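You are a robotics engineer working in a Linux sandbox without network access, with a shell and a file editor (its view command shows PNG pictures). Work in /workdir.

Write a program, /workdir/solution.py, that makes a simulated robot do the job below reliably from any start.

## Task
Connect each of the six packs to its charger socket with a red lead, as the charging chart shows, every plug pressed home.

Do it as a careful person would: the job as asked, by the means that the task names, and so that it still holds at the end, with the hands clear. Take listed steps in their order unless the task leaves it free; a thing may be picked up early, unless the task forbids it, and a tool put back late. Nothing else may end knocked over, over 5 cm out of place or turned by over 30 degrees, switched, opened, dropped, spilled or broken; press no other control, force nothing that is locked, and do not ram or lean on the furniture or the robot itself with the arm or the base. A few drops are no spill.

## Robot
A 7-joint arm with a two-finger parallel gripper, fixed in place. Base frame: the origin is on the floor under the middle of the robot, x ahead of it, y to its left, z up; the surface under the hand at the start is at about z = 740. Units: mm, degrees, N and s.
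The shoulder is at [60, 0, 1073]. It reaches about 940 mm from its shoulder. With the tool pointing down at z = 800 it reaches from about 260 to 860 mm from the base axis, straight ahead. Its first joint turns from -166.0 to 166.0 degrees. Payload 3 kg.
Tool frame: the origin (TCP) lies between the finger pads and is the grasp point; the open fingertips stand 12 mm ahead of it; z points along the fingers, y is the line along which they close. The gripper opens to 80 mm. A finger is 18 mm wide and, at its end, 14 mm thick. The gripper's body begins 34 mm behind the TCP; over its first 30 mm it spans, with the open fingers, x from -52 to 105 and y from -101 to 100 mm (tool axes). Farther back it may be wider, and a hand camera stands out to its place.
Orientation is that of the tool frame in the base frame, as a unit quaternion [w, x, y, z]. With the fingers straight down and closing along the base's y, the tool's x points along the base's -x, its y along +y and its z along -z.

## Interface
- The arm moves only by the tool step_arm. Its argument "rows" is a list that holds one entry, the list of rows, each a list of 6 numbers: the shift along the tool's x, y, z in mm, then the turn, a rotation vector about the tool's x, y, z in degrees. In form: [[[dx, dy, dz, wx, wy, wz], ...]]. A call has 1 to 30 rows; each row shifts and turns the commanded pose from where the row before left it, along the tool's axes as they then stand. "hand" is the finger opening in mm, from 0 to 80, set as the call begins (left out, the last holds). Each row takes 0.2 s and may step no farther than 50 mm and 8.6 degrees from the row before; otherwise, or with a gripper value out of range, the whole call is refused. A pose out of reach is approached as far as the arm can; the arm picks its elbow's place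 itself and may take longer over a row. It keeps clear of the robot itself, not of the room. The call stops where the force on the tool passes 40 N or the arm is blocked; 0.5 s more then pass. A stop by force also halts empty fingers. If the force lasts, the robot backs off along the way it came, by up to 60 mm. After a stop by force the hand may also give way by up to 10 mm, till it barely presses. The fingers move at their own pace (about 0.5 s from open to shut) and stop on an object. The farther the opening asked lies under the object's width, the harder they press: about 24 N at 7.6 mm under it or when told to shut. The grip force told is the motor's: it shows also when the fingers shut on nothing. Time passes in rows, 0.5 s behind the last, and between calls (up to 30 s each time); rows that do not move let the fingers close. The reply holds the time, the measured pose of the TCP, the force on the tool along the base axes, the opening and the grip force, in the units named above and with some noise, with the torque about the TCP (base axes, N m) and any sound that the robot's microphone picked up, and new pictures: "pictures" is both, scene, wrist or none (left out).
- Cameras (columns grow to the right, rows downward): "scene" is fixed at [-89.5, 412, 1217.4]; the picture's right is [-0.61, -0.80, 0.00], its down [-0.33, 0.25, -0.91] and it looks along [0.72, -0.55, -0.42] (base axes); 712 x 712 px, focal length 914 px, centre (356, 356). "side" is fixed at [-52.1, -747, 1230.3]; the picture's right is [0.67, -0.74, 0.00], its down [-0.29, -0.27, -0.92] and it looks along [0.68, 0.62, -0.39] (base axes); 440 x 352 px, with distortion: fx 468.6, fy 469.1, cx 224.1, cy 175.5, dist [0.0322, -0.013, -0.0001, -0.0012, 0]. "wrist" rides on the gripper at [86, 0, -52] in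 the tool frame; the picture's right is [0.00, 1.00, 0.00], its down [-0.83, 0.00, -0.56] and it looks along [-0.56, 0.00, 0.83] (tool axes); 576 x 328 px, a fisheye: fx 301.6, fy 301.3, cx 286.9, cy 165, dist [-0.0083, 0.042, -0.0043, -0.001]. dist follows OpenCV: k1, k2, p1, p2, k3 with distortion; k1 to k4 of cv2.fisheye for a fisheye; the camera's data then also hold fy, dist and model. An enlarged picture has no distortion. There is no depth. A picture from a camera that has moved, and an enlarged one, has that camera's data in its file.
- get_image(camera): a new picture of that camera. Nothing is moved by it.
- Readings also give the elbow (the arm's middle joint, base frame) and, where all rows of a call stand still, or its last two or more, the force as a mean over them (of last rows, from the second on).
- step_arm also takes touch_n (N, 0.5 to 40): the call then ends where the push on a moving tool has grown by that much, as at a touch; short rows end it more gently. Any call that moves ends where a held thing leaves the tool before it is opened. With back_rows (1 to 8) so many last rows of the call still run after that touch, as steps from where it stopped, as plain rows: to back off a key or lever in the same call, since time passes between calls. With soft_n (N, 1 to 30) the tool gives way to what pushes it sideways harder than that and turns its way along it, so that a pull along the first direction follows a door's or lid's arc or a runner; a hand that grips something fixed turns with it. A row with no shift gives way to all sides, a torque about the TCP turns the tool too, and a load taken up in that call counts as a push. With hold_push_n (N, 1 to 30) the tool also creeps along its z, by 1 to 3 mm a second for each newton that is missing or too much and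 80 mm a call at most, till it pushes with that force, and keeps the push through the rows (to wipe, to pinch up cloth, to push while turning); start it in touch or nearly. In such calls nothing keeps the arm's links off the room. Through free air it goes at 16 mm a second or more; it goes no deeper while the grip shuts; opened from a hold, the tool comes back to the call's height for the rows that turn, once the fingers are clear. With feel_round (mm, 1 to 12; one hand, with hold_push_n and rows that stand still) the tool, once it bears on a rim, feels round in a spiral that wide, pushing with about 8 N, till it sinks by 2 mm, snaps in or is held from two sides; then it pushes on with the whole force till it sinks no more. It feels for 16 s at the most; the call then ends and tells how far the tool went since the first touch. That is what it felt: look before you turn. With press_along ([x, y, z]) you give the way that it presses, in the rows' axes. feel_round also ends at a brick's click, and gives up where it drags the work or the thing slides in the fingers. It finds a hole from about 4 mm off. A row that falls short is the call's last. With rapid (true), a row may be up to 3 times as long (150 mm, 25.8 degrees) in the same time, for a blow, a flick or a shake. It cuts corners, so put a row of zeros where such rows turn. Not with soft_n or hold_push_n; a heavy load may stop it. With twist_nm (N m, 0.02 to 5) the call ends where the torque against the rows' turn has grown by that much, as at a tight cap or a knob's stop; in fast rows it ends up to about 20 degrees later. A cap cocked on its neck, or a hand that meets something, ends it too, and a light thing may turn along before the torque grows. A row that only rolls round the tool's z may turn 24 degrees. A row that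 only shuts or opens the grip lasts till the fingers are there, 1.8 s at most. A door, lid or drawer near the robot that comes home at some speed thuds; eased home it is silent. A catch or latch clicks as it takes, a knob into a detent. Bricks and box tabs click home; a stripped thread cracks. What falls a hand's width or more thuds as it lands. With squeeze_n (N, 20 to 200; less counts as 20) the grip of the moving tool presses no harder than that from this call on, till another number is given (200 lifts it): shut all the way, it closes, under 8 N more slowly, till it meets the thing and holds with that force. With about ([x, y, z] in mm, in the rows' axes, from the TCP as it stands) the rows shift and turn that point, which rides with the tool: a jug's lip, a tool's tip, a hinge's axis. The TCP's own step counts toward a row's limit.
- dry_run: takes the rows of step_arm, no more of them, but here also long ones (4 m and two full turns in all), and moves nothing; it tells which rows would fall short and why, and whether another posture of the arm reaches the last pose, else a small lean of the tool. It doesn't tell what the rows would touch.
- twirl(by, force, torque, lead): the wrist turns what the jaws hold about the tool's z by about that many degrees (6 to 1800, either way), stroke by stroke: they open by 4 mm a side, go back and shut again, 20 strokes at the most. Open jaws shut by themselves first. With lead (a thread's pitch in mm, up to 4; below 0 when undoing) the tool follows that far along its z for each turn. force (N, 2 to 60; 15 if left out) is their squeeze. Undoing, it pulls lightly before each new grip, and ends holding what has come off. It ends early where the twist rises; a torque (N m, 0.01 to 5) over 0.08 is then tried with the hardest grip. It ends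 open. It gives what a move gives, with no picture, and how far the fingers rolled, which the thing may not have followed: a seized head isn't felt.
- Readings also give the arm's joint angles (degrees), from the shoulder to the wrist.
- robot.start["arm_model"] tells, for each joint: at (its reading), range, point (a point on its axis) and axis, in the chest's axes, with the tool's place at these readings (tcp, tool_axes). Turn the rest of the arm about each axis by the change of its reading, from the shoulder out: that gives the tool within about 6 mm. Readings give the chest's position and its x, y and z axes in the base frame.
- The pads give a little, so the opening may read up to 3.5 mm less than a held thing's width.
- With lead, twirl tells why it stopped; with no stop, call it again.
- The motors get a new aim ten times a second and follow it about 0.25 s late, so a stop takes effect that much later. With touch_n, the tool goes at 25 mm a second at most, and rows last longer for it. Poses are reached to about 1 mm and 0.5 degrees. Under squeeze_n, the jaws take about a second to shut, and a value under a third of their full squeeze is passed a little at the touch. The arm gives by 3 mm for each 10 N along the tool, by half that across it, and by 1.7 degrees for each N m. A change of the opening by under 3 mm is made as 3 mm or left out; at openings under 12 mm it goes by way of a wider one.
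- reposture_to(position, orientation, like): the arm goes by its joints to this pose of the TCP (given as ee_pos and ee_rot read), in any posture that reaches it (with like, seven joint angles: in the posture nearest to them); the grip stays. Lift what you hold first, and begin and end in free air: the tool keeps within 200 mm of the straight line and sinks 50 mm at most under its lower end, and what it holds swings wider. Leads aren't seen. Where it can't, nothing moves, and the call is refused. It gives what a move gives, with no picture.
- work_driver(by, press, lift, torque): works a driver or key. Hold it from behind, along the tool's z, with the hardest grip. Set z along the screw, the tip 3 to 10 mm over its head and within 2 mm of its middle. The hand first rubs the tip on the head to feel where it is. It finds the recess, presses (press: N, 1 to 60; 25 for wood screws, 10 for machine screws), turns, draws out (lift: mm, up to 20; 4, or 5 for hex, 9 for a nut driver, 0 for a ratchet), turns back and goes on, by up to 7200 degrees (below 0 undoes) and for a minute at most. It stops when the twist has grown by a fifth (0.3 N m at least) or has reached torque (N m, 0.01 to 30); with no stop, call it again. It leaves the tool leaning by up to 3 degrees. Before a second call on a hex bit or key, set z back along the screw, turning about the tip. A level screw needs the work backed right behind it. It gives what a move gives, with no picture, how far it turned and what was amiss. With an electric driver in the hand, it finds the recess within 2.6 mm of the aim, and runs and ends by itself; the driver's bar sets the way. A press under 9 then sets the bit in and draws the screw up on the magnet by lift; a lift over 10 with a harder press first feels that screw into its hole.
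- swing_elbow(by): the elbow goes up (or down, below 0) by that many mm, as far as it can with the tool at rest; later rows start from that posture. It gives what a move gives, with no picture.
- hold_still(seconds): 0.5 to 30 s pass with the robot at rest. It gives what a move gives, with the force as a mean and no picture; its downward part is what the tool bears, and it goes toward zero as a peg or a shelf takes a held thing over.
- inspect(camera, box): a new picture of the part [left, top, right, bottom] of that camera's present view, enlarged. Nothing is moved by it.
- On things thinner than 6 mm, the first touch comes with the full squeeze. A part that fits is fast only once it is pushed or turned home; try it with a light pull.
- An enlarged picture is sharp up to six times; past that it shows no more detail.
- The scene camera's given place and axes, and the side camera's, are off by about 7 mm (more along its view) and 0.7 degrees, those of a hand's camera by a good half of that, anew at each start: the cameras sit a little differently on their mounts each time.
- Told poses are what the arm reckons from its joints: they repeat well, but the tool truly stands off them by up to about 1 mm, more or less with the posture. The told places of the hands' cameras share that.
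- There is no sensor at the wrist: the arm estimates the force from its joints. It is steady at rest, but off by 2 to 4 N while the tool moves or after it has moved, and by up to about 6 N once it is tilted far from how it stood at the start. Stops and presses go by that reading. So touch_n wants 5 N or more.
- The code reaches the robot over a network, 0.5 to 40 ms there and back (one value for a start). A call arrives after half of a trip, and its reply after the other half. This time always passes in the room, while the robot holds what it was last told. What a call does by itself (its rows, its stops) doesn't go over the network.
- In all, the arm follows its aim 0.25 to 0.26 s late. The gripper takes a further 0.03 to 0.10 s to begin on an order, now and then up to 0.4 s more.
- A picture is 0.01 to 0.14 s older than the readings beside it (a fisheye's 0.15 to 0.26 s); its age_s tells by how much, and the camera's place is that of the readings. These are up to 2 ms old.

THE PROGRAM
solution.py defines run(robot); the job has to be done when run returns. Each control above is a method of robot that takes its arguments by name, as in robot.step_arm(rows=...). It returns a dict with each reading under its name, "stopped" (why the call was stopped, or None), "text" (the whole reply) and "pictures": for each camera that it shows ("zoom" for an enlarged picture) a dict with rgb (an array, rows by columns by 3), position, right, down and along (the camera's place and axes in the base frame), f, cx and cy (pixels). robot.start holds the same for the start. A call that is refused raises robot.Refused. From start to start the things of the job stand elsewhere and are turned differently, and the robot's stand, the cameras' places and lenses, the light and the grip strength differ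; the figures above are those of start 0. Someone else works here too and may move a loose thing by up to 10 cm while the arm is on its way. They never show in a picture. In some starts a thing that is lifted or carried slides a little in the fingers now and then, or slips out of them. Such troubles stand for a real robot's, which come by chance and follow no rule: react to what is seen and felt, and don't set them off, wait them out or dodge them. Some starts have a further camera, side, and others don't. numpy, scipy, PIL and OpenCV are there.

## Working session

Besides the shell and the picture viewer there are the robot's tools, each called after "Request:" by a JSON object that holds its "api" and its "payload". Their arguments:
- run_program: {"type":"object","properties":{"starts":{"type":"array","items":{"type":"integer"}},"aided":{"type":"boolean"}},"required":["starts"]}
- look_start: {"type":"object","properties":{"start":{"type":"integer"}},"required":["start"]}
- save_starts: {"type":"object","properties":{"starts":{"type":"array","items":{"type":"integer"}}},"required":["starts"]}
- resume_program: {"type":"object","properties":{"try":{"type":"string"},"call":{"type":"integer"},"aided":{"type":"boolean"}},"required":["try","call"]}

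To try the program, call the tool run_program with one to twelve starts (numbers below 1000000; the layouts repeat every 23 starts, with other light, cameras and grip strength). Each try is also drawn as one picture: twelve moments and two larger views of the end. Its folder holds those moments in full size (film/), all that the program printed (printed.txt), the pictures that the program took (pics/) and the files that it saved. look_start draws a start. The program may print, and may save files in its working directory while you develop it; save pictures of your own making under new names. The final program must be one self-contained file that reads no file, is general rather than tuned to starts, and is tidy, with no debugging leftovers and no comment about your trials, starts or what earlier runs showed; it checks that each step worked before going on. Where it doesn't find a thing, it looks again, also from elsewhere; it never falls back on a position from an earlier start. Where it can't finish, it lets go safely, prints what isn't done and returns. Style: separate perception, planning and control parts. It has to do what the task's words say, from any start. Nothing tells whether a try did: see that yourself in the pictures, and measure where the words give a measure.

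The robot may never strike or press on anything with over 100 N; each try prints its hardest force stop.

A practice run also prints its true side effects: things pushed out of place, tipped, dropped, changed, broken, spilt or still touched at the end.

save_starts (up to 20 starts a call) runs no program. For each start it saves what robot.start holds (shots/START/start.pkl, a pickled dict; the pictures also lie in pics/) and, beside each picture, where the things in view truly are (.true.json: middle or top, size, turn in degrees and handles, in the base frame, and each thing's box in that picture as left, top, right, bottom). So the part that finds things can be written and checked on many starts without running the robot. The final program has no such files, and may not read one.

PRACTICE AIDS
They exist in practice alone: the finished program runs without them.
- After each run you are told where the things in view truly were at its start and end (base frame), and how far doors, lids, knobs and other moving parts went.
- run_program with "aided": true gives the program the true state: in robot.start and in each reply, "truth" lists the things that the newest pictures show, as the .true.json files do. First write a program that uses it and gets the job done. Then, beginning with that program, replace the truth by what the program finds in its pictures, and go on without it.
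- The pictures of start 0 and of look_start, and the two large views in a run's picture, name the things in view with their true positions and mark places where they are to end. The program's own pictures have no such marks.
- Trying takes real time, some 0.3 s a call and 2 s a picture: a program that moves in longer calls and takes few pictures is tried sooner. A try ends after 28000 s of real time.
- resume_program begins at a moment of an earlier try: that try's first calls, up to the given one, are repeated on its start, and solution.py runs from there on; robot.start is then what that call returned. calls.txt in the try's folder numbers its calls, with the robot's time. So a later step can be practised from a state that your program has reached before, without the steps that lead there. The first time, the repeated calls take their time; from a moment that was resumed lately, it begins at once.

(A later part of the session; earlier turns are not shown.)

Request:
{"api": "run_program", "payload": {"starts": [128,134,124,123,126,131,115,121,120,119,117,122], "aided": true}}

```text
start 128: the program ran to its end; ended at 1345 s after 999 calls; force stops 1, the hardest at 40 N; side effects: none; picture: runs/058_start128/film.png
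truly, at the start (base frame, mm): charging lead middle [330.0, 556.0, 743.0]; yellow plug middle [401.0, 630.0, 745.0], turned -44.0 degrees; yellow plug middle [259.0, 481.0, 745.0], turned -44.0 degrees; charging lead middle [327.0, 681.0, 757.0]; yellow plug middle [426.0, 711.0, 745.0], turned -71.0 degrees; yellow plug middle [228.0, 648.0, 746.0], turned -73.0 degrees; charging lead middle [252.0, 650.0, 743.0]; yellow plug middle [340.0, 704.0, 745.0], turned -58.0 degrees; yellow plug middle [164.0, 596.0, 745.0], turned -58.0 degrees; charging lead middle [615.0, 233.0, 745.0]; yellow plug middle [555.0, 149.0, 745.0], turned -37.0 degrees; charging lead middle [665.0, 260.0, 745.0]; yellow plug middle [734.0, 339.0, 745.0], turned -44.0 degrees; yellow plug middle [603.0, 178.0, 746.0], turned -36.0 degrees; charging lead middle [748.0, 242.0, 743.0]; yellow plug middle [819.0, 317.0, 745.0], turned -43.0 degrees
truly, at the end (base frame, mm): charging lead middle [492.0, 403.0, 823.0]; yellow plug middle [555.0, 388.0, 802.0], turned -134.0 degrees; yellow plug middle [415.0, 390.0, 784.0], turned 46.0 degrees; charging lead middle [408.0, 470.0, 840.0]; yellow plug middle [380.0, 425.0, 784.0], turned -135.0 degrees; yellow plug middle [413.0, 529.0, 802.0], turned -135.0 degrees; charging lead middle [530.0, 350.0, 840.0]; yellow plug middle [486.0, 319.0, 784.0], turned -134.0 degrees; yellow plug middle [590.0, 353.0, 802.0], turned 44.0 degrees; charging lead middle [467.0, 432.0, 823.0]; yellow plug middle [450.0, 355.0, 784.0], turned 45.0 degrees; yellow plug middle [449.0, 493.0, 802.0], turned -136.0 degrees; charging lead middle [418.0, 473.0, 835.0]; yellow plug middle [345.0, 460.0, 784.0], turned 46.0 degrees; yellow plug middle [484.0,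 459.0, 802.0], turned -134.0 degrees; charging lead middle [536.0, 357.0, 831.0]
END 12 {}  p1:0.2/2 p2:0.2/0 p3:0.2/1 p4:0.2/2 p5:0.2/0 c1:0.1/0 c2:0.1/3 c3:0.1/0 c5:0.1/1 c6:0.1/0

start 134: the program ran to its end; ended at 1391 s after 1020 calls; force stops 0; side effects: none; picture: runs/058_start134/film.png
truly, at the start (base frame, mm): charging lead middle [638.0, 33.0, 743.0]; yellow plug middle [734.0, 3.0, 745.0], turned -100.0 degrees; yellow plug middle [531.0, 40.0, 745.0], turned -100.0 degrees; charging lead middle [552.0, 90.0, 743.0]; yellow plug middle [647.0, 125.0, 745.0], turned -68.0 degrees; yellow plug middle [457.0, 48.0, 745.0], turned -68.0 degrees; charging lead middle [689.0, 153.0, 754.0]; yellow plug middle [793.0, 154.0, 745.0], turned -92.0 degrees; yellow plug middle [587.0, 159.0, 745.0], turned -92.0 degrees; charging lead middle [610.0, -337.0, 743.0]; yellow plug middle [713.0, -355.0, 745.0], turned -119.0 degrees; yellow plug middle [501.0, -323.0, 745.0], turned -86.0 degrees; charging lead middle [631.0, -385.0, 743.0]; yellow plug middle [734.0, -390.0, 745.0], turned -93.0 degrees; yellow plug middle [528.0, -380.0, 745.0], turned -93.0 degrees; charging lead middle [619.0, -464.0, 743.0]
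truly, at the end (base frame, mm): charging lead middle [564.0, -66.0, 837.0]; yellow plug middle [519.0, -18.0, 784.0], turned -178.0 degrees; yellow plug middle [616.0, -118.0, 802.0], turned 0.0 degrees; charging lead middle [582.0, -163.0, 827.0]; yellow plug middle [617.0, -218.0, 802.0], turned -179.0 degrees; yellow plug middle [519.0, -118.0, 784.0], turned 1.0 degrees; charging lead middle [570.0, -58.0, 841.0]; yellow plug middle [617.0, -18.0, 802.0], turned -1.0 degrees; yellow plug middle [519.0, -68.0, 784.0], turned 0.0 degrees; charging lead middle [573.0, -219.0, 827.0]; yellow plug middle [519.0, -268.0, 784.0], turned -1.0 degrees; yellow plug middle [617.0, -168.0, 802.0], turned 180.0 degrees; charging lead middle [580.0, -128.0, 831.0]; yellow plug middle [519.0, -168.0, 784.0], turned 0.0 degrees; yellow plug middle [616.0, -67.0, 802.0], turned 180.0 degrees; charging lead middle [566.0, -237.0, 844.0]
END 12 {}  p1:0.1/1 p2:0.1/1 p3:0.1/2 p4:0.1/0 p6:0.1/1 c1:0.1/0 c2:0.1/2 c3:0.1/2 c4:0.1/0 c5:0.1/0

start 124: the program ran to its end; ended at 1393 s after 1027 calls; force stops 0; side effects: none; picture: runs/058_start124/film.png
truly, at the start (base frame, mm): charging lead middle [748.0, 78.0, 743.0]; yellow plug middle [855.0, 42.0, 745.0], turned -105.0 degrees; yellow plug middle [656.0, 97.0, 745.0], turned -104.0 degrees; charging lead middle [646.0, 146.0, 743.0]; yellow plug middle [745.0, 176.0, 745.0], turned -74.0 degrees; yellow plug middle [548.0, 115.0, 745.0], turned -72.0 degrees; charging lead middle [812.0, 195.0, 743.0]; yellow plug middle [905.0, 153.0, 745.0], turned -115.0 degrees; yellow plug middle [717.0, 235.0, 745.0], turned -112.0 degrees; charging lead middle [780.0, -275.0, 744.0]; yellow plug middle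 [873.0, -239.0, 745.0], turned -83.0 degrees; yellow plug middle [668.0, -263.0, 745.0], turned -83.0 degrees; charging lead middle [747.0, -342.0, 743.0]; yellow plug middle [850.0, -341.0, 745.0], turned -90.0 degrees; yellow plug middle [644.0, -342.0, 745.0], turned -90.0 degrees; charging lead middle [745.0, -395.0, 743.0]
truly, at the end (base frame, mm): charging lead middle [674.0, -17.0, 837.0]; yellow plug middle [620.0, 32.0, 784.0], turned -179.0 degrees; yellow plug middle [716.0, -68.0, 802.0], turned 1.0 degrees; charging lead middle [684.0, -110.0, 827.0]; yellow plug middle [717.0, -168.0, 802.0], turned -179.0 degrees; yellow plug middle [619.0, -68.0, 784.0], turned 1.0 degrees; charging lead middle [670.0, -3.0, 842.0]; yellow plug middle [717.0, 32.0, 802.0], turned 0.0 degrees; yellow plug middle [619.0, -18.0, 784.0], turned 0.0 degrees; charging lead middle [661.0, -207.0, 818.0]; yellow plug middle [619.0, -168.0, 784.0], turned -1.0 degrees; yellow plug middle [716.0, -218.0, 802.0], turned 178.0 degrees; charging lead middle [690.0, -79.0, 828.0]; yellow plug middle [620.0, -118.0, 784.0], turned -1.0 degrees; yellow plug middle [717.0, -20.0, 802.0], turned 180.0 degrees; charging lead middle [682.0, -182.0, 825.0]
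1209s Not yet: the fingers did not shut on what they were meant to.
END 12 {}  p1:0.4/1 p2:0.4/1 p3:0.4/1 p4:0.4/3 p5:0.4/0 c1:0.3/2 c2:0.3/5 c3:0.3/3 c5:0.3/1 c6:0.3/0

start 123: the program ran to its end; ended at 1359 s after 1003 calls; force stops 2, the hardest at 40 N; side effects: none; picture: runs/058_start123/film.png
truly, at the start (base frame, mm): charging lead middle [612.0, 87.0, 743.0]; yellow plug middle [707.0, 67.0, 745.0], turned -93.0 degrees; yellow plug middle [501.0, 80.0, 745.0], turned -93.0 degrees; charging lead middle [624.0, 141.0, 743.0]; yellow plug middle [727.0, 145.0, 745.0], turned -88.0 degrees; yellow plug middle [521.0, 137.0, 745.0], turned -88.0 degrees; charging lead middle [486.0, 179.0, 743.0]; yellow plug middle [588.0, 167.0, 745.0], turned -97.0 degrees; yellow plug middle [384.0, 192.0, 745.0], turned -97.0 degrees; charging lead middle [675.0, -265.0, 744.0]; yellow plug middle [769.0, -234.0, 745.0], turned -82.0 degrees; yellow plug middle [564.0, -261.0, 745.0], turned -82.0 degrees; charging lead middle [677.0, -298.0, 743.0]; yellow plug middle [779.0, -282.0, 745.0], turned -81.0 degrees; yellow plug middle [575.0, -315.0, 745.0], turned -81.0 degrees; charging lead middle [604.0, -363.0, 743.0]
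truly, at the end (base frame, mm): charging lead middle [569.0, -103.0, 833.0]; yellow plug middle [519.0, -68.0, 784.0], turned -179.0 degrees; yellow plug middle [617.0, -166.0, 802.0], turned 0.0 degrees; charging lead middle [575.0, -8.0, 838.0]; yellow plug middle [616.0, -68.0, 802.0], turned -180.0 degrees; yellow plug middle [519.0, 32.0, 784.0], turned 1.0 degrees; charging lead middle [568.0, -5.0, 840.0]; yellow plug middle [617.0, 32.0, 802.0], turned -1.0 degrees; yellow plug middle [519.0, -18.0, 784.0], turned 0.0 degrees; charging lead middle [582.0, -78.0, 826.0]; yellow plug middle [519.0, -118.0, 784.0], turned 1.0 degrees; yellow plug middle [617.0, -18.0, 802.0], turned -179.0 degrees; charging lead middle [567.0, -183.0, 842.0]; yellow plug middle [519.0, -168.0, 784.0], turned 1.0 degrees; yellow plug middle [617.0, -218.0, 802.0], turned 1.0 degrees; charging lead middle [584.0, -181.0, 829.0]
END 12 {}  p1:0.1/0 p2:0.1/0 p3:0.1/2 p4:0.1/1 p5:0.1/1 c1:0.0/0 c2:0.0/3 c3:0.0/1 c5:0.0/6 c6:0.0/0

start 126: the program ran to its end; ended at 1744 s after 1360 calls; force stops 3, the hardest at 48 N; side effects: none; picture: runs/058_start126/film.png
truly, at the start (base frame, mm): charging lead middle [698.0, 170.0, 746.0]; yellow plug middle [786.0, 124.0, 745.0], turned -107.0 degrees; yellow plug middle [589.0, 185.0, 745.0], turned -107.0 degrees; charging lead middle [603.0, 273.0, 743.0]; yellow plug middle [706.0, 284.0, 745.0], turned -84.0 degrees; yellow plug middle [501.0, 262.0, 745.0], turned -84.0 degrees; charging lead middle [707.0, 336.0, 743.0]; yellow plug middle [809.0, 345.0, 745.0], turned -85.0 degrees; yellow plug middle [604.0, 328.0, 745.0], turned -85.0 degrees; charging lead middle [603.0, -201.0, 744.0]; yellow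 plug middle [706.0, -188.0, 746.0], turned -83.0 degrees; yellow plug middle [500.0, -213.0, 745.0], turned -84.0 degrees; charging lead middle [663.0, -227.0, 744.0]; yellow plug middle [766.0, -232.0, 745.0], turned -92.0 degrees; yellow plug middle [559.0, -217.0, 746.0], turned -97.0 degrees; charging lead middle [638.0, -289.0, 743.0]
truly, at the end (base frame, mm): charging lead middle [418.0, -32.0, 759.0]; yellow plug middle [484.0, -79.0, 753.0], turned -139.0 degrees; yellow plug middle [323.0, -30.0, 745.0], turned -132.0 degrees; charging lead middle [460.0, -41.0, 761.0]; yellow plug middle [425.0, -123.0, 757.0], turned 140.0 degrees; yellow plug middle [519.0, 25.0, 754.0], turned -72.0 degrees; charging lead middle [557.0, 38.0, 794.0]; yellow plug middle [634.0, 78.0, 759.0], turned -82.0 degrees; yellow plug middle [486.0, 54.0, 756.0], turned -7.0 degrees; charging lead middle [383.0, -64.0, 756.0]; yellow plug middle [431.0, -23.0, 750.0], turned 33.0 degrees; yellow plug middle [285.0, -76.0, 744.0], turned 140.0 degrees; charging lead middle [616.0, 69.0, 820.0]; yellow plug middle [666.0, 31.0, 802.0], turned 0.0 degrees; yellow plug middle [569.0, 130.0, 785.0], turned 180.0 degrees; charging lead middle [628.0, -78.0, 834.0]
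1224s Not yet: the plug in the hand is not seen clearly.
1307s Not yet: the fingers did not shut on what they were meant to.
1342s Not yet: the fingers did not shut on what they were meant to.
1444s Not yet: the fingers did not shut on what they were meant to.
1519s Not yet: the fingers came down on something.
1663s Not yet: the plug would not stand upright in the fingers.
1685s Not yet: the arm was stopped on its way (stopped in row 5: the force on the tool passed its limit at 48 N (the readings are from after the stop); the commanded pose is now the measured one).
1744s Pack 2 from the left, charger socket 1: NOT connected.
1744s Pack 3 from the left, charger socket 5: NOT connected.
1744s Pack 4 from the left, charger socket 2: NOT connected.
1744s Pack 5 from the left, charger socket 6: NOT connected.
END 4 {}  p1:1.7/6 c3:0.8/1

start 131: the program ran to its end; ended at 1605 s after 1278 calls; force stops 1, the hardest at 40 N; side effects: none; picture: runs/058_start131/film.png
truly, at the start (base frame, mm): charging lead middle [326.0, 638.0, 746.0]; yellow plug middle [417.0, 664.0, 745.0], turned -62.0 degrees; yellow plug middle [236.0, 565.0, 745.0], turned -61.0 degrees; charging lead middle [259.0, 674.0, 743.0]; yellow plug middle [334.0, 745.0, 745.0], turned -46.0 degrees; yellow plug middle [185.0, 603.0, 745.0], turned -46.0 degrees; charging lead middle [178.0, 682.0, 743.0]; yellow plug middle [249.0, 756.0, 745.0], turned -44.0 degrees; yellow plug middle [107.0, 607.0, 745.0], turned -44.0 degrees; charging lead middle [605.0, 429.0, 753.0]; yellow plug middle [684.0, 504.0, 745.0], turned -43.0 degrees; yellow plug middle [544.0, 353.0, 745.0], turned -43.0 degrees; charging lead middle [600.0, 360.0, 743.0]; yellow plug middle [658.0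, 443.0, 745.0], turned -37.0 degrees; yellow plug middle [535.0, 278.0, 745.0], turned -37.0 degrees; charging lead middle [643.0, 306.0, 743.0]
truly, at the end (base frame, mm): charging lead middle [330.0, 534.0, 843.0]; yellow plug middle [309.0, 496.0, 784.0], turned -135.0 degrees; yellow plug middle [343.0, 600.0, 802.0], turned -134.0 degrees; charging lead middle [419.0, 477.0, 824.0]; yellow plug middle [484.0, 459.0, 802.0], turned -134.0 degrees; yellow plug middle [345.0, 460.0, 784.0], turned 46.0 degrees; charging lead middle [348.0, 548.0, 831.0]; yellow plug middle [413.0, 529.0, 802.0], turned -133.0 degrees; yellow plug middle [274.0, 531.0, 784.0], turned 46.0 degrees; charging lead middle [407.0, 499.0, 826.0]; yellow plug middle [379.0, 564.0, 802.0], turned 45.0 degrees; yellow plug middle [380.0, 425.0, 785.0], turned -135.0 degrees; charging lead middle [467.0, 428.0, 831.0]; yellow plug middle [451.0, 355.0, 784.0], turned 45.0 degrees; yellow plug middle [449.0, 494.0, 802.0], turned -135.0 degrees; charging lead middle [461.0, 414.0, 843.0]
462s Not yet: the plug would not stand upright in the fingers.
1212s Not yet: the plug in the hand is not seen clearly.
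END 12 {}  p1:0.5/1 p2:0.5/1 p3:0.5/1 p4:1.5/0 p6:0.5/1 c1:0.4/0 c2:0.4/5 c3:0.4/0 c4:0.4/0 c5:0.4/1

start 115: the program ran to its end; ended at 1269 s after 939 calls; force stops 1, the hardest at 40 N; side effects: none; picture: runs/058_start115/film.png
truly, at the start (base frame, mm): charging lead middle [659.0, 33.0, 754.0]; yellow plug middle [756.0, 3.0, 745.0], turned -104.0 degrees; yellow plug middle [556.0, 52.0, 745.0], turned -104.0 degrees; charging lead middle [640.0, 85.0, 743.0]; yellow plug middle [741.0, 65.0, 745.0], turned -101.0 degrees; yellow plug middle [539.0, 105.0, 745.0], turned -101.0 degrees; charging lead middle [550.0, 155.0, 743.0]; yellow plug middle [652.0, 168.0, 745.0], turned -83.0 degrees; yellow plug middle [447.0, 143.0, 745.0], turned -83.0 degrees; charging lead middle [697.0, -328.0, 744.0]; yellow plug middle [799.0, -318.0, 745.0], turned -85.0 degrees; yellow plug middle [594.0, -335.0, 745.0], turned -85.0 degrees; charging lead middle [562.0, -371.0, 743.0]; yellow plug middle [660.0, -405.0, 745.0], turned -109.0 degrees; yellow plug middle [465.0, -336.0, 745.0], turned -109.0 degrees; charging lead middle [629.0, -461.0, 743.0]
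truly, at the end (base frame, mm): charging lead middle [588.0, -155.0, 829.0]; yellow plug middle [617.0, -217.0, 802.0], turned -180.0 degrees; yellow plug middle [519.0, -118.0, 784.0], turned 1.0 degrees; charging lead middle [583.0, -58.0, 825.0]; yellow plug middle [519.0, -18.0, 784.0], turned -179.0 degrees; yellow plug middle [617.0, -117.0, 802.0], turned 1.0 degrees; charging lead middle [569.0, -53.0, 841.0]; yellow plug middle [617.0, -17.0, 802.0], turned 0.0 degrees; yellow plug middle [519.0, -68.0, 784.0], turned -1.0 degrees; charging lead middle [582.0, -228.0, 833.0]; yellow plug middle [617.0, -168.0, 802.0], turned 0.0 degrees; yellow plug middle [520.0, -268.0, 784.0], turned 179.0 degrees; charging lead middle [583.0, -127.0, 826.0]; yellow plug middle [617.0, -68.0, 802.0], turned -1.0 degrees; yellow plug middle [519.0, -168.0, 784.0], turned 180.0 degrees; charging lead middle [567.0, -233.0, 840.0]
END 12 {}  p1:0.8/1 p2:0.8/1 p3:0.8/1 p4:0.8/1 p6:0.8/1 c1:0.8/4 c2:0.8/0 c3:0.8/3 c4:0.8/0 c5:0.8/5

start 121: the program ran to its end; ended at 1310 s after 982 calls; force stops 1, the hardest at 40 N; side effects: none; picture: runs/058_start121/film.png
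truly, at the start (base frame, mm): charging lead middle [592.0, 192.0, 743.0]; yellow plug middle [691.0, 178.0, 745.0], turned -94.0 degrees; yellow plug middle [485.0, 192.0, 745.0], turned -94.0 degrees; charging lead middle [599.0, 235.0, 743.0]; yellow plug middle [702.0, 242.0, 745.0], turned -86.0 degrees; yellow plug middle [497.0, 228.0, 745.0], turned -86.0 degrees; charging lead middle [713.0, 334.0, 743.0]; yellow plug middle [814.0, 354.0, 745.0], turned -79.0 degrees; yellow plug middle [612.0, 314.0, 745.0], turned -79.0 degrees; charging lead middle [562.0, -214.0, 744.0]; yellow plug middle [665.0, -230.0, 749.0], turned -102.0 degrees; yellow plug middle [459.0, -208.0, 745.0], turned -92.0 degrees; charging lead middle [624.0, -232.0, 744.0]; yellow plug middle [727.0, -217.0, 745.0], turned -83.0 degrees; yellow plug middle [520.0, -245.0, 746.0], turned -84.0 degrees; charging lead middle [616.0, -324.0, 743.0]
truly, at the end (base frame, mm): charging lead middle [582.0, -14.0, 824.0]; yellow plug middle [616.0, -68.0, 802.0], turned -179.0 degrees; yellow plug middle [519.0, 32.0, 784.0], turned 1.0 degrees; charging lead middle [568.0, 96.0, 843.0]; yellow plug middle [519.0, 81.0, 784.0], turned 180.0 degrees; yellow plug middle [617.0, 131.0, 802.0], turned 179.0 degrees; charging lead middle [577.0, -77.0, 837.0]; yellow plug middle [616.0, -118.0, 802.0], turned 180.0 degrees; yellow plug middle [520.0, -68.0, 784.0], turned 0.0 degrees; charging lead middle [586.0, 25.0, 824.0]; yellow plug middle [520.0, -18.0, 784.0], turned -1.0 degrees; yellow plug middle [617.0, 81.0, 802.0], turned 179.0 degrees; charging lead middle [581.0, 89.0, 834.0]; yellow plug middle [617.0, 32.0, 802.0], turned 1.0 degrees; yellow plug middle [519.0, 132.0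, 784.0], turned -179.0 degrees; charging lead middle [581.0, -78.0, 831.0]
476s Not yet: a place that has to be looked at is out of reach.
END 12 {}  p1:-0.1/1 p2:-0.1/2 p3:-0.1/1 p4:-0.1/2 p5:-0.1/2 c1:-0.1/2 c2:-0.1/2 c3:-0.1/0 c5:-0.1/1 c6:-0.1/0

start 120: the program ran to its end; ended at 1299 s after 968 calls; force stops 2, the hardest at 40 N; side effects: none; picture: runs/058_start120/film.png
truly, at the start (base frame, mm): charging lead middle [591.0, 157.0, 743.0]; yellow plug middle [693.0, 151.0, 745.0], turned -94.0 degrees; yellow plug middle [488.0, 163.0, 745.0], turned -94.0 degrees; charging lead middle [655.0, 230.0, 743.0]; yellow plug middle [744.0, 292.0, 745.0], turned -61.0 degrees; yellow plug middle [565.0, 190.0, 745.0], turned -61.0 degrees; charging lead middle [548.0, 245.0, 743.0]; yellow plug middle [647.0, 270.0, 745.0], turned -75.0 degrees; yellow plug middle [448.0, 219.0, 745.0], turned -75.0 degrees; charging lead middle [613.0, -236.0, 745.0]; yellow plug middle [708.0, -218.0, 745.0], turned -89.0 degrees; yellow plug middle [502.0, -225.0, 745.0], turned -88.0 degrees; charging lead middle [688.0, -264.0, 744.0]; yellow plug middle [791.0, -271.0, 745.0], turned -93.0 degrees; yellow plug middle [585.0, -257.0, 746.0], turned -94.0 degrees; charging lead middle [601.0, -357.0, 743.0]
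truly, at the end (base frame, mm): charging lead middle [583.0, -60.0, 826.0]; yellow plug middle [617.0, -118.0, 802.0], turned -180.0 degrees; yellow plug middle [519.0, -18.0, 784.0], turned 1.0 degrees; charging lead middle [574.0, 38.0, 831.0]; yellow plug middle [617.0, 82.0, 802.0], turned -1.0 degrees; yellow plug middle [519.0, 32.0, 784.0], turned 0.0 degrees; charging lead middle [580.0, 41.0, 834.0]; yellow plug middle [616.0, -18.0, 802.0], turned -180.0 degrees; yellow plug middle [519.0, 82.0, 784.0], turned 1.0 degrees; charging lead middle [588.0, -34.0, 824.0]; yellow plug middle [519.0, -68.0, 784.0], turned -1.0 degrees; yellow plug middle [617.0, 31.0, 802.0], turned -180.0 degrees; charging lead middle [580.0, -127.0, 833.0]; yellow plug middle [616.0, -68.0, 802.0], turned 0.0 degrees; yellow plug middle [519.0, -168.0, 784.0], turned 180.0 degrees; charging lead middle [567.0, -134.0, 841.0]
END 12 {}  p1:0.9/1 p2:0.9/2 p3:0.9/1 p4:0.9/2 p6:0.9/0 c1:0.7/1 c2:0.7/5 c3:0.7/0 c4:0.7/0 c5:0.7/1

start 119: the program ran to its end; ended at 1357 s after 989 calls; force stops 1, the hardest at 40 N; side effects: none; picture: runs/058_start119/film.png
truly, at the start (base frame, mm): charging lead middle [650.0, 90.0, 743.0]; yellow plug middle [747.0, 75.0, 745.0], turned -93.0 degrees; yellow plug middle [542.0, 85.0, 745.0], turned -93.0 degrees; charging lead middle [674.0, 141.0, 743.0]; yellow plug middle [776.0, 135.0, 745.0], turned -93.0 degrees; yellow plug middle [571.0, 146.0, 745.0], turned -93.0 degrees; charging lead middle [692.0, 180.0, 743.0]; yellow plug middle [795.0, 172.0, 745.0], turned -94.0 degrees; yellow plug middle [589.0, 188.0, 745.0], turned -94.0 degrees; charging lead middle [632.0, -297.0, 745.0]; yellow plug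 middle [736.0, -313.0, 746.0], turned -102.0 degrees; yellow plug middle [530.0, -289.0, 745.0], turned -93.0 degrees; charging lead middle [674.0, -308.0, 744.0]; yellow plug middle [770.0, -338.0, 745.0], turned -104.0 degrees; yellow plug middle [579.0, -268.0, 750.0], turned -113.0 degrees; charging lead middle [650.0, -408.0, 743.0]
truly, at the end (base frame, mm): charging lead middle [627.0, -11.0, 827.0]; yellow plug middle [569.0, -18.0, 784.0], turned -179.0 degrees; yellow plug middle [667.0, 31.0, 802.0], turned -180.0 degrees; charging lead middle [634.0, -110.0, 826.0]; yellow plug middle [666.0, -168.0, 802.0], turned -180.0 degrees; yellow plug middle [569.0, -68.0, 784.0], turned 1.0 degrees; charging lead middle [633.0, -10.0, 829.0]; yellow plug middle [667.0, -68.0, 802.0], turned -180.0 degrees; yellow plug middle [569.0, 32.0, 784.0], turned 0.0 degrees; charging lead middle [632.0, -77.0, 825.0]; yellow plug middle [569.0, -118.0, 784.0], turned 0.0 degrees; yellow plug middle [666.0, -19.0, 802.0], turned 179.0 degrees; charging lead middle [631.0, -178.0, 833.0]; yellow plug middle [666.0, -118.0, 802.0], turned 0.0 degrees; yellow plug middle [569.0, -218.0, 784.0], turned 179.0 degrees; charging lead middle [617.0, -184.0, 844.0]
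END 12 {}  p1:0.4/1 p2:0.4/1 p3:0.4/1 p4:0.4/0 p6:0.4/1 c1:0.3/1 c2:0.3/2 c3:0.3/0 c4:0.3/0 c5:0.3/1

start 117: the program ran to its end; ended at 1319 s after 970 calls; force stops 0; side effects: none; picture: runs/058_start117/film.png
truly, at the start (base frame, mm): charging lead middle [659.0, 98.0, 743.0]; yellow plug middle [762.0, 89.0, 745.0], turned -95.0 degrees; yellow plug middle [557.0, 106.0, 745.0], turned -95.0 degrees; charging lead middle [676.0, 155.0, 743.0]; yellow plug middle [779.0, 153.0, 745.0], turned -91.0 degrees; yellow plug middle [573.0, 157.0, 745.0], turned -91.0 degrees; charging lead middle [538.0, 191.0, 743.0]; yellow plug middle [638.0, 166.0, 745.0], turned -104.0 degrees; yellow plug middle [438.0, 216.0, 745.0], turned -104.0 degrees; charging lead middle [675.0, -265.0, 747.0]; yellow plug middle [564.0, -281.0, 745.0], turned -76.0 degrees; charging lead middle [697.0, -323.0, 743.0]; yellow plug middle [799.0, -309.0, 745.0], turned -82.0 degrees; yellow plug middle [595.0, -338.0, 745.0], turned -82.0 degrees; charging lead middle [567.0, -390.0, 743.0]; yellow plug middle [669.0, -403.0, 745.0], turned -97.0 degrees
truly, at the end (base frame, mm): charging lead middle [632.0, -112.0, 826.0]; yellow plug middle [667.0, -168.0, 802.0], turned -179.0 degrees; yellow plug middle [569.0, -68.0, 784.0], turned 1.0 degrees; charging lead middle [633.0, -10.0, 830.0]; yellow plug middle [667.0, -68.0, 802.0], turned -179.0 degrees; yellow plug middle [569.0, 32.0, 784.0], turned 1.0 degrees; charging lead middle [619.0, -6.0, 839.0]; yellow plug middle [569.0, -18.0, 784.0], turned 180.0 degrees; yellow plug middle [667.0, 32.0, 802.0], turned 179.0 degrees; charging lead middle [627.0, -164.0, 820.0]; yellow plug middle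 [569.0, -168.0, 784.0], turned 1.0 degrees; yellow plug middle [666.0, -217.0, 802.0], turned 1.0 degrees; charging lead middle [634.0, -78.0, 827.0]; yellow plug middle [569.0, -118.0, 784.0], turned -1.0 degrees; yellow plug middle [667.0, -18.0, 802.0], turned 180.0 degrees; charging lead middle [629.0, -178.0, 827.0]
1052s Not yet: the arm was stopped on its way (it fell short).
END 12 {}  p1:0.3/1 p2:0.3/0 p3:0.3/1 p4:0.3/1 p5:0.3/1 c1:0.2/1 c2:0.2/1 c3:0.2/0 c5:0.2/0 c6:0.2/2

start 122: the program ran to its end; ended at 1267 s after 941 calls; force stops 0; side effects: none; picture: runs/058_start122/film.png
truly, at the start (base frame, mm): charging lead middle [692.0, 189.0, 744.0]; yellow plug middle [793.0, 170.0, 745.0], turned -100.0 degrees; yellow plug middle [590.0, 205.0, 745.0], turned -100.0 degrees; charging lead middle [614.0, 277.0, 743.0]; yellow plug middle [716.0, 268.0, 745.0], turned -95.0 degrees; yellow plug middle [511.0, 286.0, 745.0], turned -95.0 degrees; charging lead middle [692.0, 332.0, 743.0]; yellow plug middle [794.0, 320.0, 745.0], turned -97.0 degrees; yellow plug middle [590.0, 344.0, 745.0], turned -97.0 degrees; charging lead middle [671.0, -182.0, 743.0]; yellow plug middle [773.0, -168.0, 745.0], turned -82.0 degrees; yellow plug middle [569.0, -195.0, 745.0], turned -82.0 degrees; charging lead middle [749.0, -282.0, 743.0]; yellow plug middle [849.0, -260.0, 745.0], turned -78.0 degrees; yellow plug middle [648.0, -304.0, 745.0], turned -78.0 degrees; charging lead middle [619.0, -290.0, 743.0]
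truly, at the end (base frame, mm): charging lead middle [632.0, -11.0, 824.0]; yellow plug middle [569.0, 32.0, 784.0], turned 180.0 degrees; yellow plug middle [666.0, -68.0, 802.0], turned 1.0 degrees; charging lead middle [631.0, 91.0, 828.0]; yellow plug middle [667.0, 32.0, 802.0], turned -179.0 degrees; yellow plug middle [569.0, 132.0, 784.0], turned 1.0 degrees; charging lead middle [618.0, 96.0, 841.0]; yellow plug middle [667.0, 132.0, 802.0], turned -1.0 degrees; yellow plug middle [569.0, 82.0, 784.0], turned -1.0 degrees; charging lead middle [635.0, 23.0, 825.0]; yellow plug middle [569.0, -18.0, 784.0], turned 0.0 degrees; yellow plug middle [667.0, 81.0, 802.0], turned 180.0 degrees; charging lead middle [618.0, -82.0, 842.0]; yellow plug middle [569.0, -68.0, 784.0], turned 0.0 degrees; yellow plug middle [666.0, -118.0, 802.0], turned 0.0 degrees; charging lead middle [629.0, -78.0, 835.0]
END 12 {}  p1:0.1/1 p2:0.1/1 p3:0.1/0 p4:0.1/1 p5:0.1/1 c1:0.1/0 c2:0.1/2 c3:0.1/2 c5:0.1/1 c6:0.1/0
```

```bash
cd /workdir; ls; ls runs 2>/dev/null | tail -20; cat dev/log.sh; wc -l src/*.py
```

```text
__pycache__
dev
pics
runs
shots
solution.py
src
start0
v
056_start114
056_start84
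056_start93
056_start95
057_start118
057_start125
057_start129
057_start130
058_start115
058_start117
058_start119
058_start120
058_start121
058_start122
058_start123
058_start124
058_start126
058_start128
058_start131
058_start134
#!/bin/bash
# log.sh run [from_s [to_s]] : compact dbg log
grep -v -e "end off" -e pressed -e CAL -e '^Not yet' -e '^Pack ' /workdir/runs/$1/dbg.txt | awk -v a=${2:-0} -v b=${3:-99999} '{if ($1 ~ /^[0-9]+s$/) t=$1+0} t>=a && t<=b' | sed -e 's/  */ /g' -e 's/ err\[[^]]*\]//' -e 's/ tilt[0-9]*//' -e 's/\([0-9]\)\.[0-9]*\([] ]\)/\1\2/g' -e 's/\[ /[/g' -e 's/ \]/]/g' -e "s/ \['snap'\]//" -e 's/ [pc][1-6]:[-0-9.]*\/[0-3]\b//g' -e 's/ dz.*//' -e 's/TROUBLE in /!/' -e 's/\(!\S* .\{22\}\).*/\1/' -e 's/STOP \(.\{48\}\)[^[]*/STOP \1/' | cut -c1-150 | awk '/ held/{printf "%s", " d" $(NF-1) ($NF=="T"?"T":""); next} /peck/{printf "%s", ($2=="True"?" pk":" px"); next} /PACK|CHARGER| pick|!/{printf "%s", " | " $0; next} {printf "\n%s", $0}'; echo
  162 src/a_head.py
   98 src/b_view.py
  118 src/c_station.py
  326 src/d_plugs.py
   50 src/e_chart.py
  173 src/f_cables.py
  425 src/g_plan.py
  129 src/h_arm.py
  432 src/i_skills.py
  145 src/j_job.py
 2058 total
```

```bash
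cd /workdir; dev/log.sh 058_start126; cat runs/058_start126/printed.txt | tail -20
```

```text
44s plug [-67 255 5] h-174 p-1 r3 | 52s pick [-59 256 14 185 12 0] w 16
86s plug [-134 -117 6] h-91 p-1 r-4 | 94s pick [-134 -107 15 269 46 0] w 16 d41 d90 d89 pk | 134s PACK 3
152s trace 4 45 [-67 144 18] h133 p43 r0
158s plug [-65 144 17] h129 p49 r160
166s near off2 [-64 144 16] h131 p44 r165 | 168s pick [-66 142 31 143 6 -12] w 16 d54 d83 d86 d85 pk | 217s CHARGER 5
234s plug [-69 -218 5] h-174 p-1 r-0 | 242s pick [-60 -217 14 185 13 0] w 16
248s HEARD ['thud'] go lay_out [-135 36 270 270 0 0]
276s plug [-141 88 5] h92 p-1 r-179 | 284s pick [-141 78 15 92 46 0] w 16 d47 d75 d88 d89 pk | 331s PACK 4
347s trace 4 44 [-54 -150 23] h-113 p44 r0 | 369s !measure_plug a plug is not seen cle
369s END none | 379s pick [-46 -130 45 253 0 0] w 3
398s HEARD ['thud'] let_go set_down [-131 24 175 159 0 0]
398s DRAWN [-131 24 175 159 0 0]
412s trace 4 45 [-131 8 15] h-170 p45 r0
419s plug [-132 8 18] h-171 p42 r90
 crowded 0.002380952380952381
426s near off1 [-132 8 16] h-172 p38 r-91 | 428s pick [-129 9 31 186 13 0] w 9 d59T d80T d83T d88T d87T pk | 485s CHARGER 2
505s plug [-191 -10 6] h143 p-3 r179 | 512s STOP come_down pick stopped in row 4: the force on th[-185 -15 14 143 15 0] [-1 0 -1] 31.1 | 514s pick [-184 -15 14 143 15 0] w 16
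548s plug [-134 -117 6] h-91 p-1 r178 | 557s pick [-134 -108 15 269 46 0] w 16 d40 d89 d90 pk | 598s PACK 1
615s trace 4 44 [-55 244 21] h116 p39 r0
621s plug [-56 242 16] h127 p46 r-19
628s near off2 [-55 243 15] h130 p40 r162 | 630s pick [-57 239 30 140 8 -12] w 16 d55 d83 d86 d87 pk | 680s CHARGER 3
696s plug [-34 -297 6] h-179 p-1 r1  | 705s pick [-26 -297 14 180 13 0] w 16
740s plug [-142 90 6] h92 p-0 r-179  | 749s pick [-141 81 15 92 46 0] w 16 d40 d81 d88 d89 pk | 797s PACK 6
813s trace 4 45 [-63 -247 17] h-115 p45 r0 
821s plug [-64 -243 17] h-126 p51 r19 
832s near off1 [-64 -243 17] h-128 p47 r22  | 834s pick [-66 -241 31 218 4 12] w 16 d51 d88 d88 pk | 878s CHARGER 4
896s plug [35 321 5] h-176 p-0 r7 | 903s pick [44 321 14 184 12 0] w 16
938s plug [-134 -118 5] h-90 p-1 r-1 | 946s pick [-134 -109 15 270 46 0] w 16 d41 d91 d90 pk | 988s PACK 2
1004s trace 4 45 [-66 194 18] h124 p43 r0
1011s plug [-67 192 17] h131 p49 r160
1019s near off2 [-66 192 16] h133 p43 r164 | 1021s pick [-68 189 31 144 6 -12] w 16 d54 d81 d85 d84 pk | 1071s CHARGER 1 | 1095s pick [174 174 14 273 20 0] w 3
1127s plug [-199 -77 6] h-119 p-1 r-177 | 1136s pick [-194 -68 15 241 46 0] w 16 d41 d88 d89 pk | 1176s PACK 5
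1194s trace 4 44 [22 57 53] h126 p39 r0
1201s plug [22 57 50] h129 p43 r90
 crowded 0.002380952380952381
1208s near none | 1210s pick [24 56 64 111 11 0] w 8
1216s HEARD ['pop', 'pop'] go carry_round [-90 17 128 135 -0 -0] d-1 d-1 | 1224s !measure_held the plug in the hand i
1238s HEARD ['thud'] rest check_plugs [-85 -17 310 179 25 -0]
1254s CHECK {8: array([-5., 0., 1])} 9 p1:0.7/7 p4:1.7/5 c3:1.8/10 | 1262s pick [92 25 72 270 0 0] w 16
1274s RESEAT 8 [-5 0 1] ['thud'] p1:0.7/7 p4:1.7/5
1290s trace 4 43 [54 103 42] h88 p40 r0
1297s plug [51 99 53] h92 p36 r132
 crowded 0.002380952380952381
1304s near none | 1307s !pick the fingers did not sh
1325s trace 4 43 [67 88 33] h55 p54 r0
1332s plug [59 88 44] h80 p28 r130 | 1342s !pick the fingers did not sh
1360s trace 4 43 [62 95 30] h73 p29 r0
1368s plug [62 88 33] h68 p40 r-123 | 1377s pick [47 26 80 89 0 0] w 3
1381s HEARD ['pop'] go carry_round [-68 -6 93 135 0 -0]
1389s DRAWN [-68 -6 175 135 0 -0]
1409s CHECK {} 8 p1:1.7/7 p4:1.7/5
1426s trace 4 44 [-135 2 20] h130 p-31 r0
1432s plug [-129 10 10] h101 p-1 r-16
 crowded 0.009523809523809525
1441s near none | 1444s !pick the fingers did not sh
1462s trace 4 44 [-123 -9 36] h129 p-56 r0
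1468s plug [-125 -0 28] h112 p-27 r5 | 1476s pick [-98 -5 12 209 0 0] w 3
1493s DRAWN [-116 -68 175 200 -0 -0]
1507s trace 4 44 [-125 17 7] h133 p-11 r0
1513s plug [-117 23 14] h102 p-21 r-44 | 1519s !pick the fingers came down 
1537s trace 4 44 [-119 20 17] h122 p-28 r0
1543s plug [-113 24 13] h98 p-19 r-42 | 1550s pick [-96 -2 12 186 0 0] w 3
1567s DRAWN [-109 -97 175 213 -0 0]
1570s HEARD ['thud'] rest finish_lead [-85 -48 310 180 25 -0]
1582s trace 4 44 [-131 15 3] h142 p9 r0
1588s plug [-123 23 13] h107 p-11 r-58 | 1595s pick [-108 -2 12 167 0 0] w 3
1612s DRAWN [-141 -21 175 178 0 -0]
1626s trace 4 44 [-140 -16 6] h-176 p13 r0
1632s plug [-141 -7 10] h158 p-1 r-69
 crowded 0.011904761904761904
1641s near off5 [-140 -16 14] h-176 p-38 r86 | 1643s pick [-132 -11 19 162 46 0] w 9 d103T d100T d87T | 1663s !stand_up the plug would not sta | 1681s STOP pick g stopped in row 1: the force on the tool p[3 -24 62 90 -0 -1] [3 -1 8] 18.8 | 1684s pick [-0 -25 53 90 0 0] w 18
1685s STOP go unplug stopped in row 5: the force on the too[2 -23 78 89 0 -0] [1 -1 11] 6.7
1685s HEARD ['pop'] go unplug [2 -23 78 89 0 -0] | 1685s !unplug the arm was stopped on
1688s HEARD ['pop'] free_the_hand connect_all [-60 -23 120 89 0 0]
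1689s HEARD ['pop', 'pop'] free_the_hand connect_all [-135 -23 55 89 0 0]
1718s CHECK {} 4 p1:1.7/6
1740s CHECK {} 4 p1:1.7/6
END 4 {} p1:1.7/6
1224s Not yet: the plug in the hand is not seen clearly.
1307s Not yet: the fingers did not shut on what they were meant to.
1342s Not yet: the fingers did not shut on what they were meant to.
1444s Not yet: the fingers did not shut on what they were meant to.
1519s Not yet: the fingers came down on something.
1663s Not yet: the plug would not stand upright in the fingers.
1685s Not yet: the arm was stopped on its way (stopped in row 5: the force on the tool passed its limit at 48 N (the readings are from after the stop); the commanded pose is now the measured one).
1744s Pack 2 from the left, charger socket 1: NOT connected.
1744s Pack 3 from the left, charger socket 5: NOT connected.
1744s Pack 4 from the left, charger socket 2: NOT connected.
1744s Pack 5 from the left, charger socket 6: NOT connected.
END 4 {}  p1:1.7/6 c3:0.8/1
```

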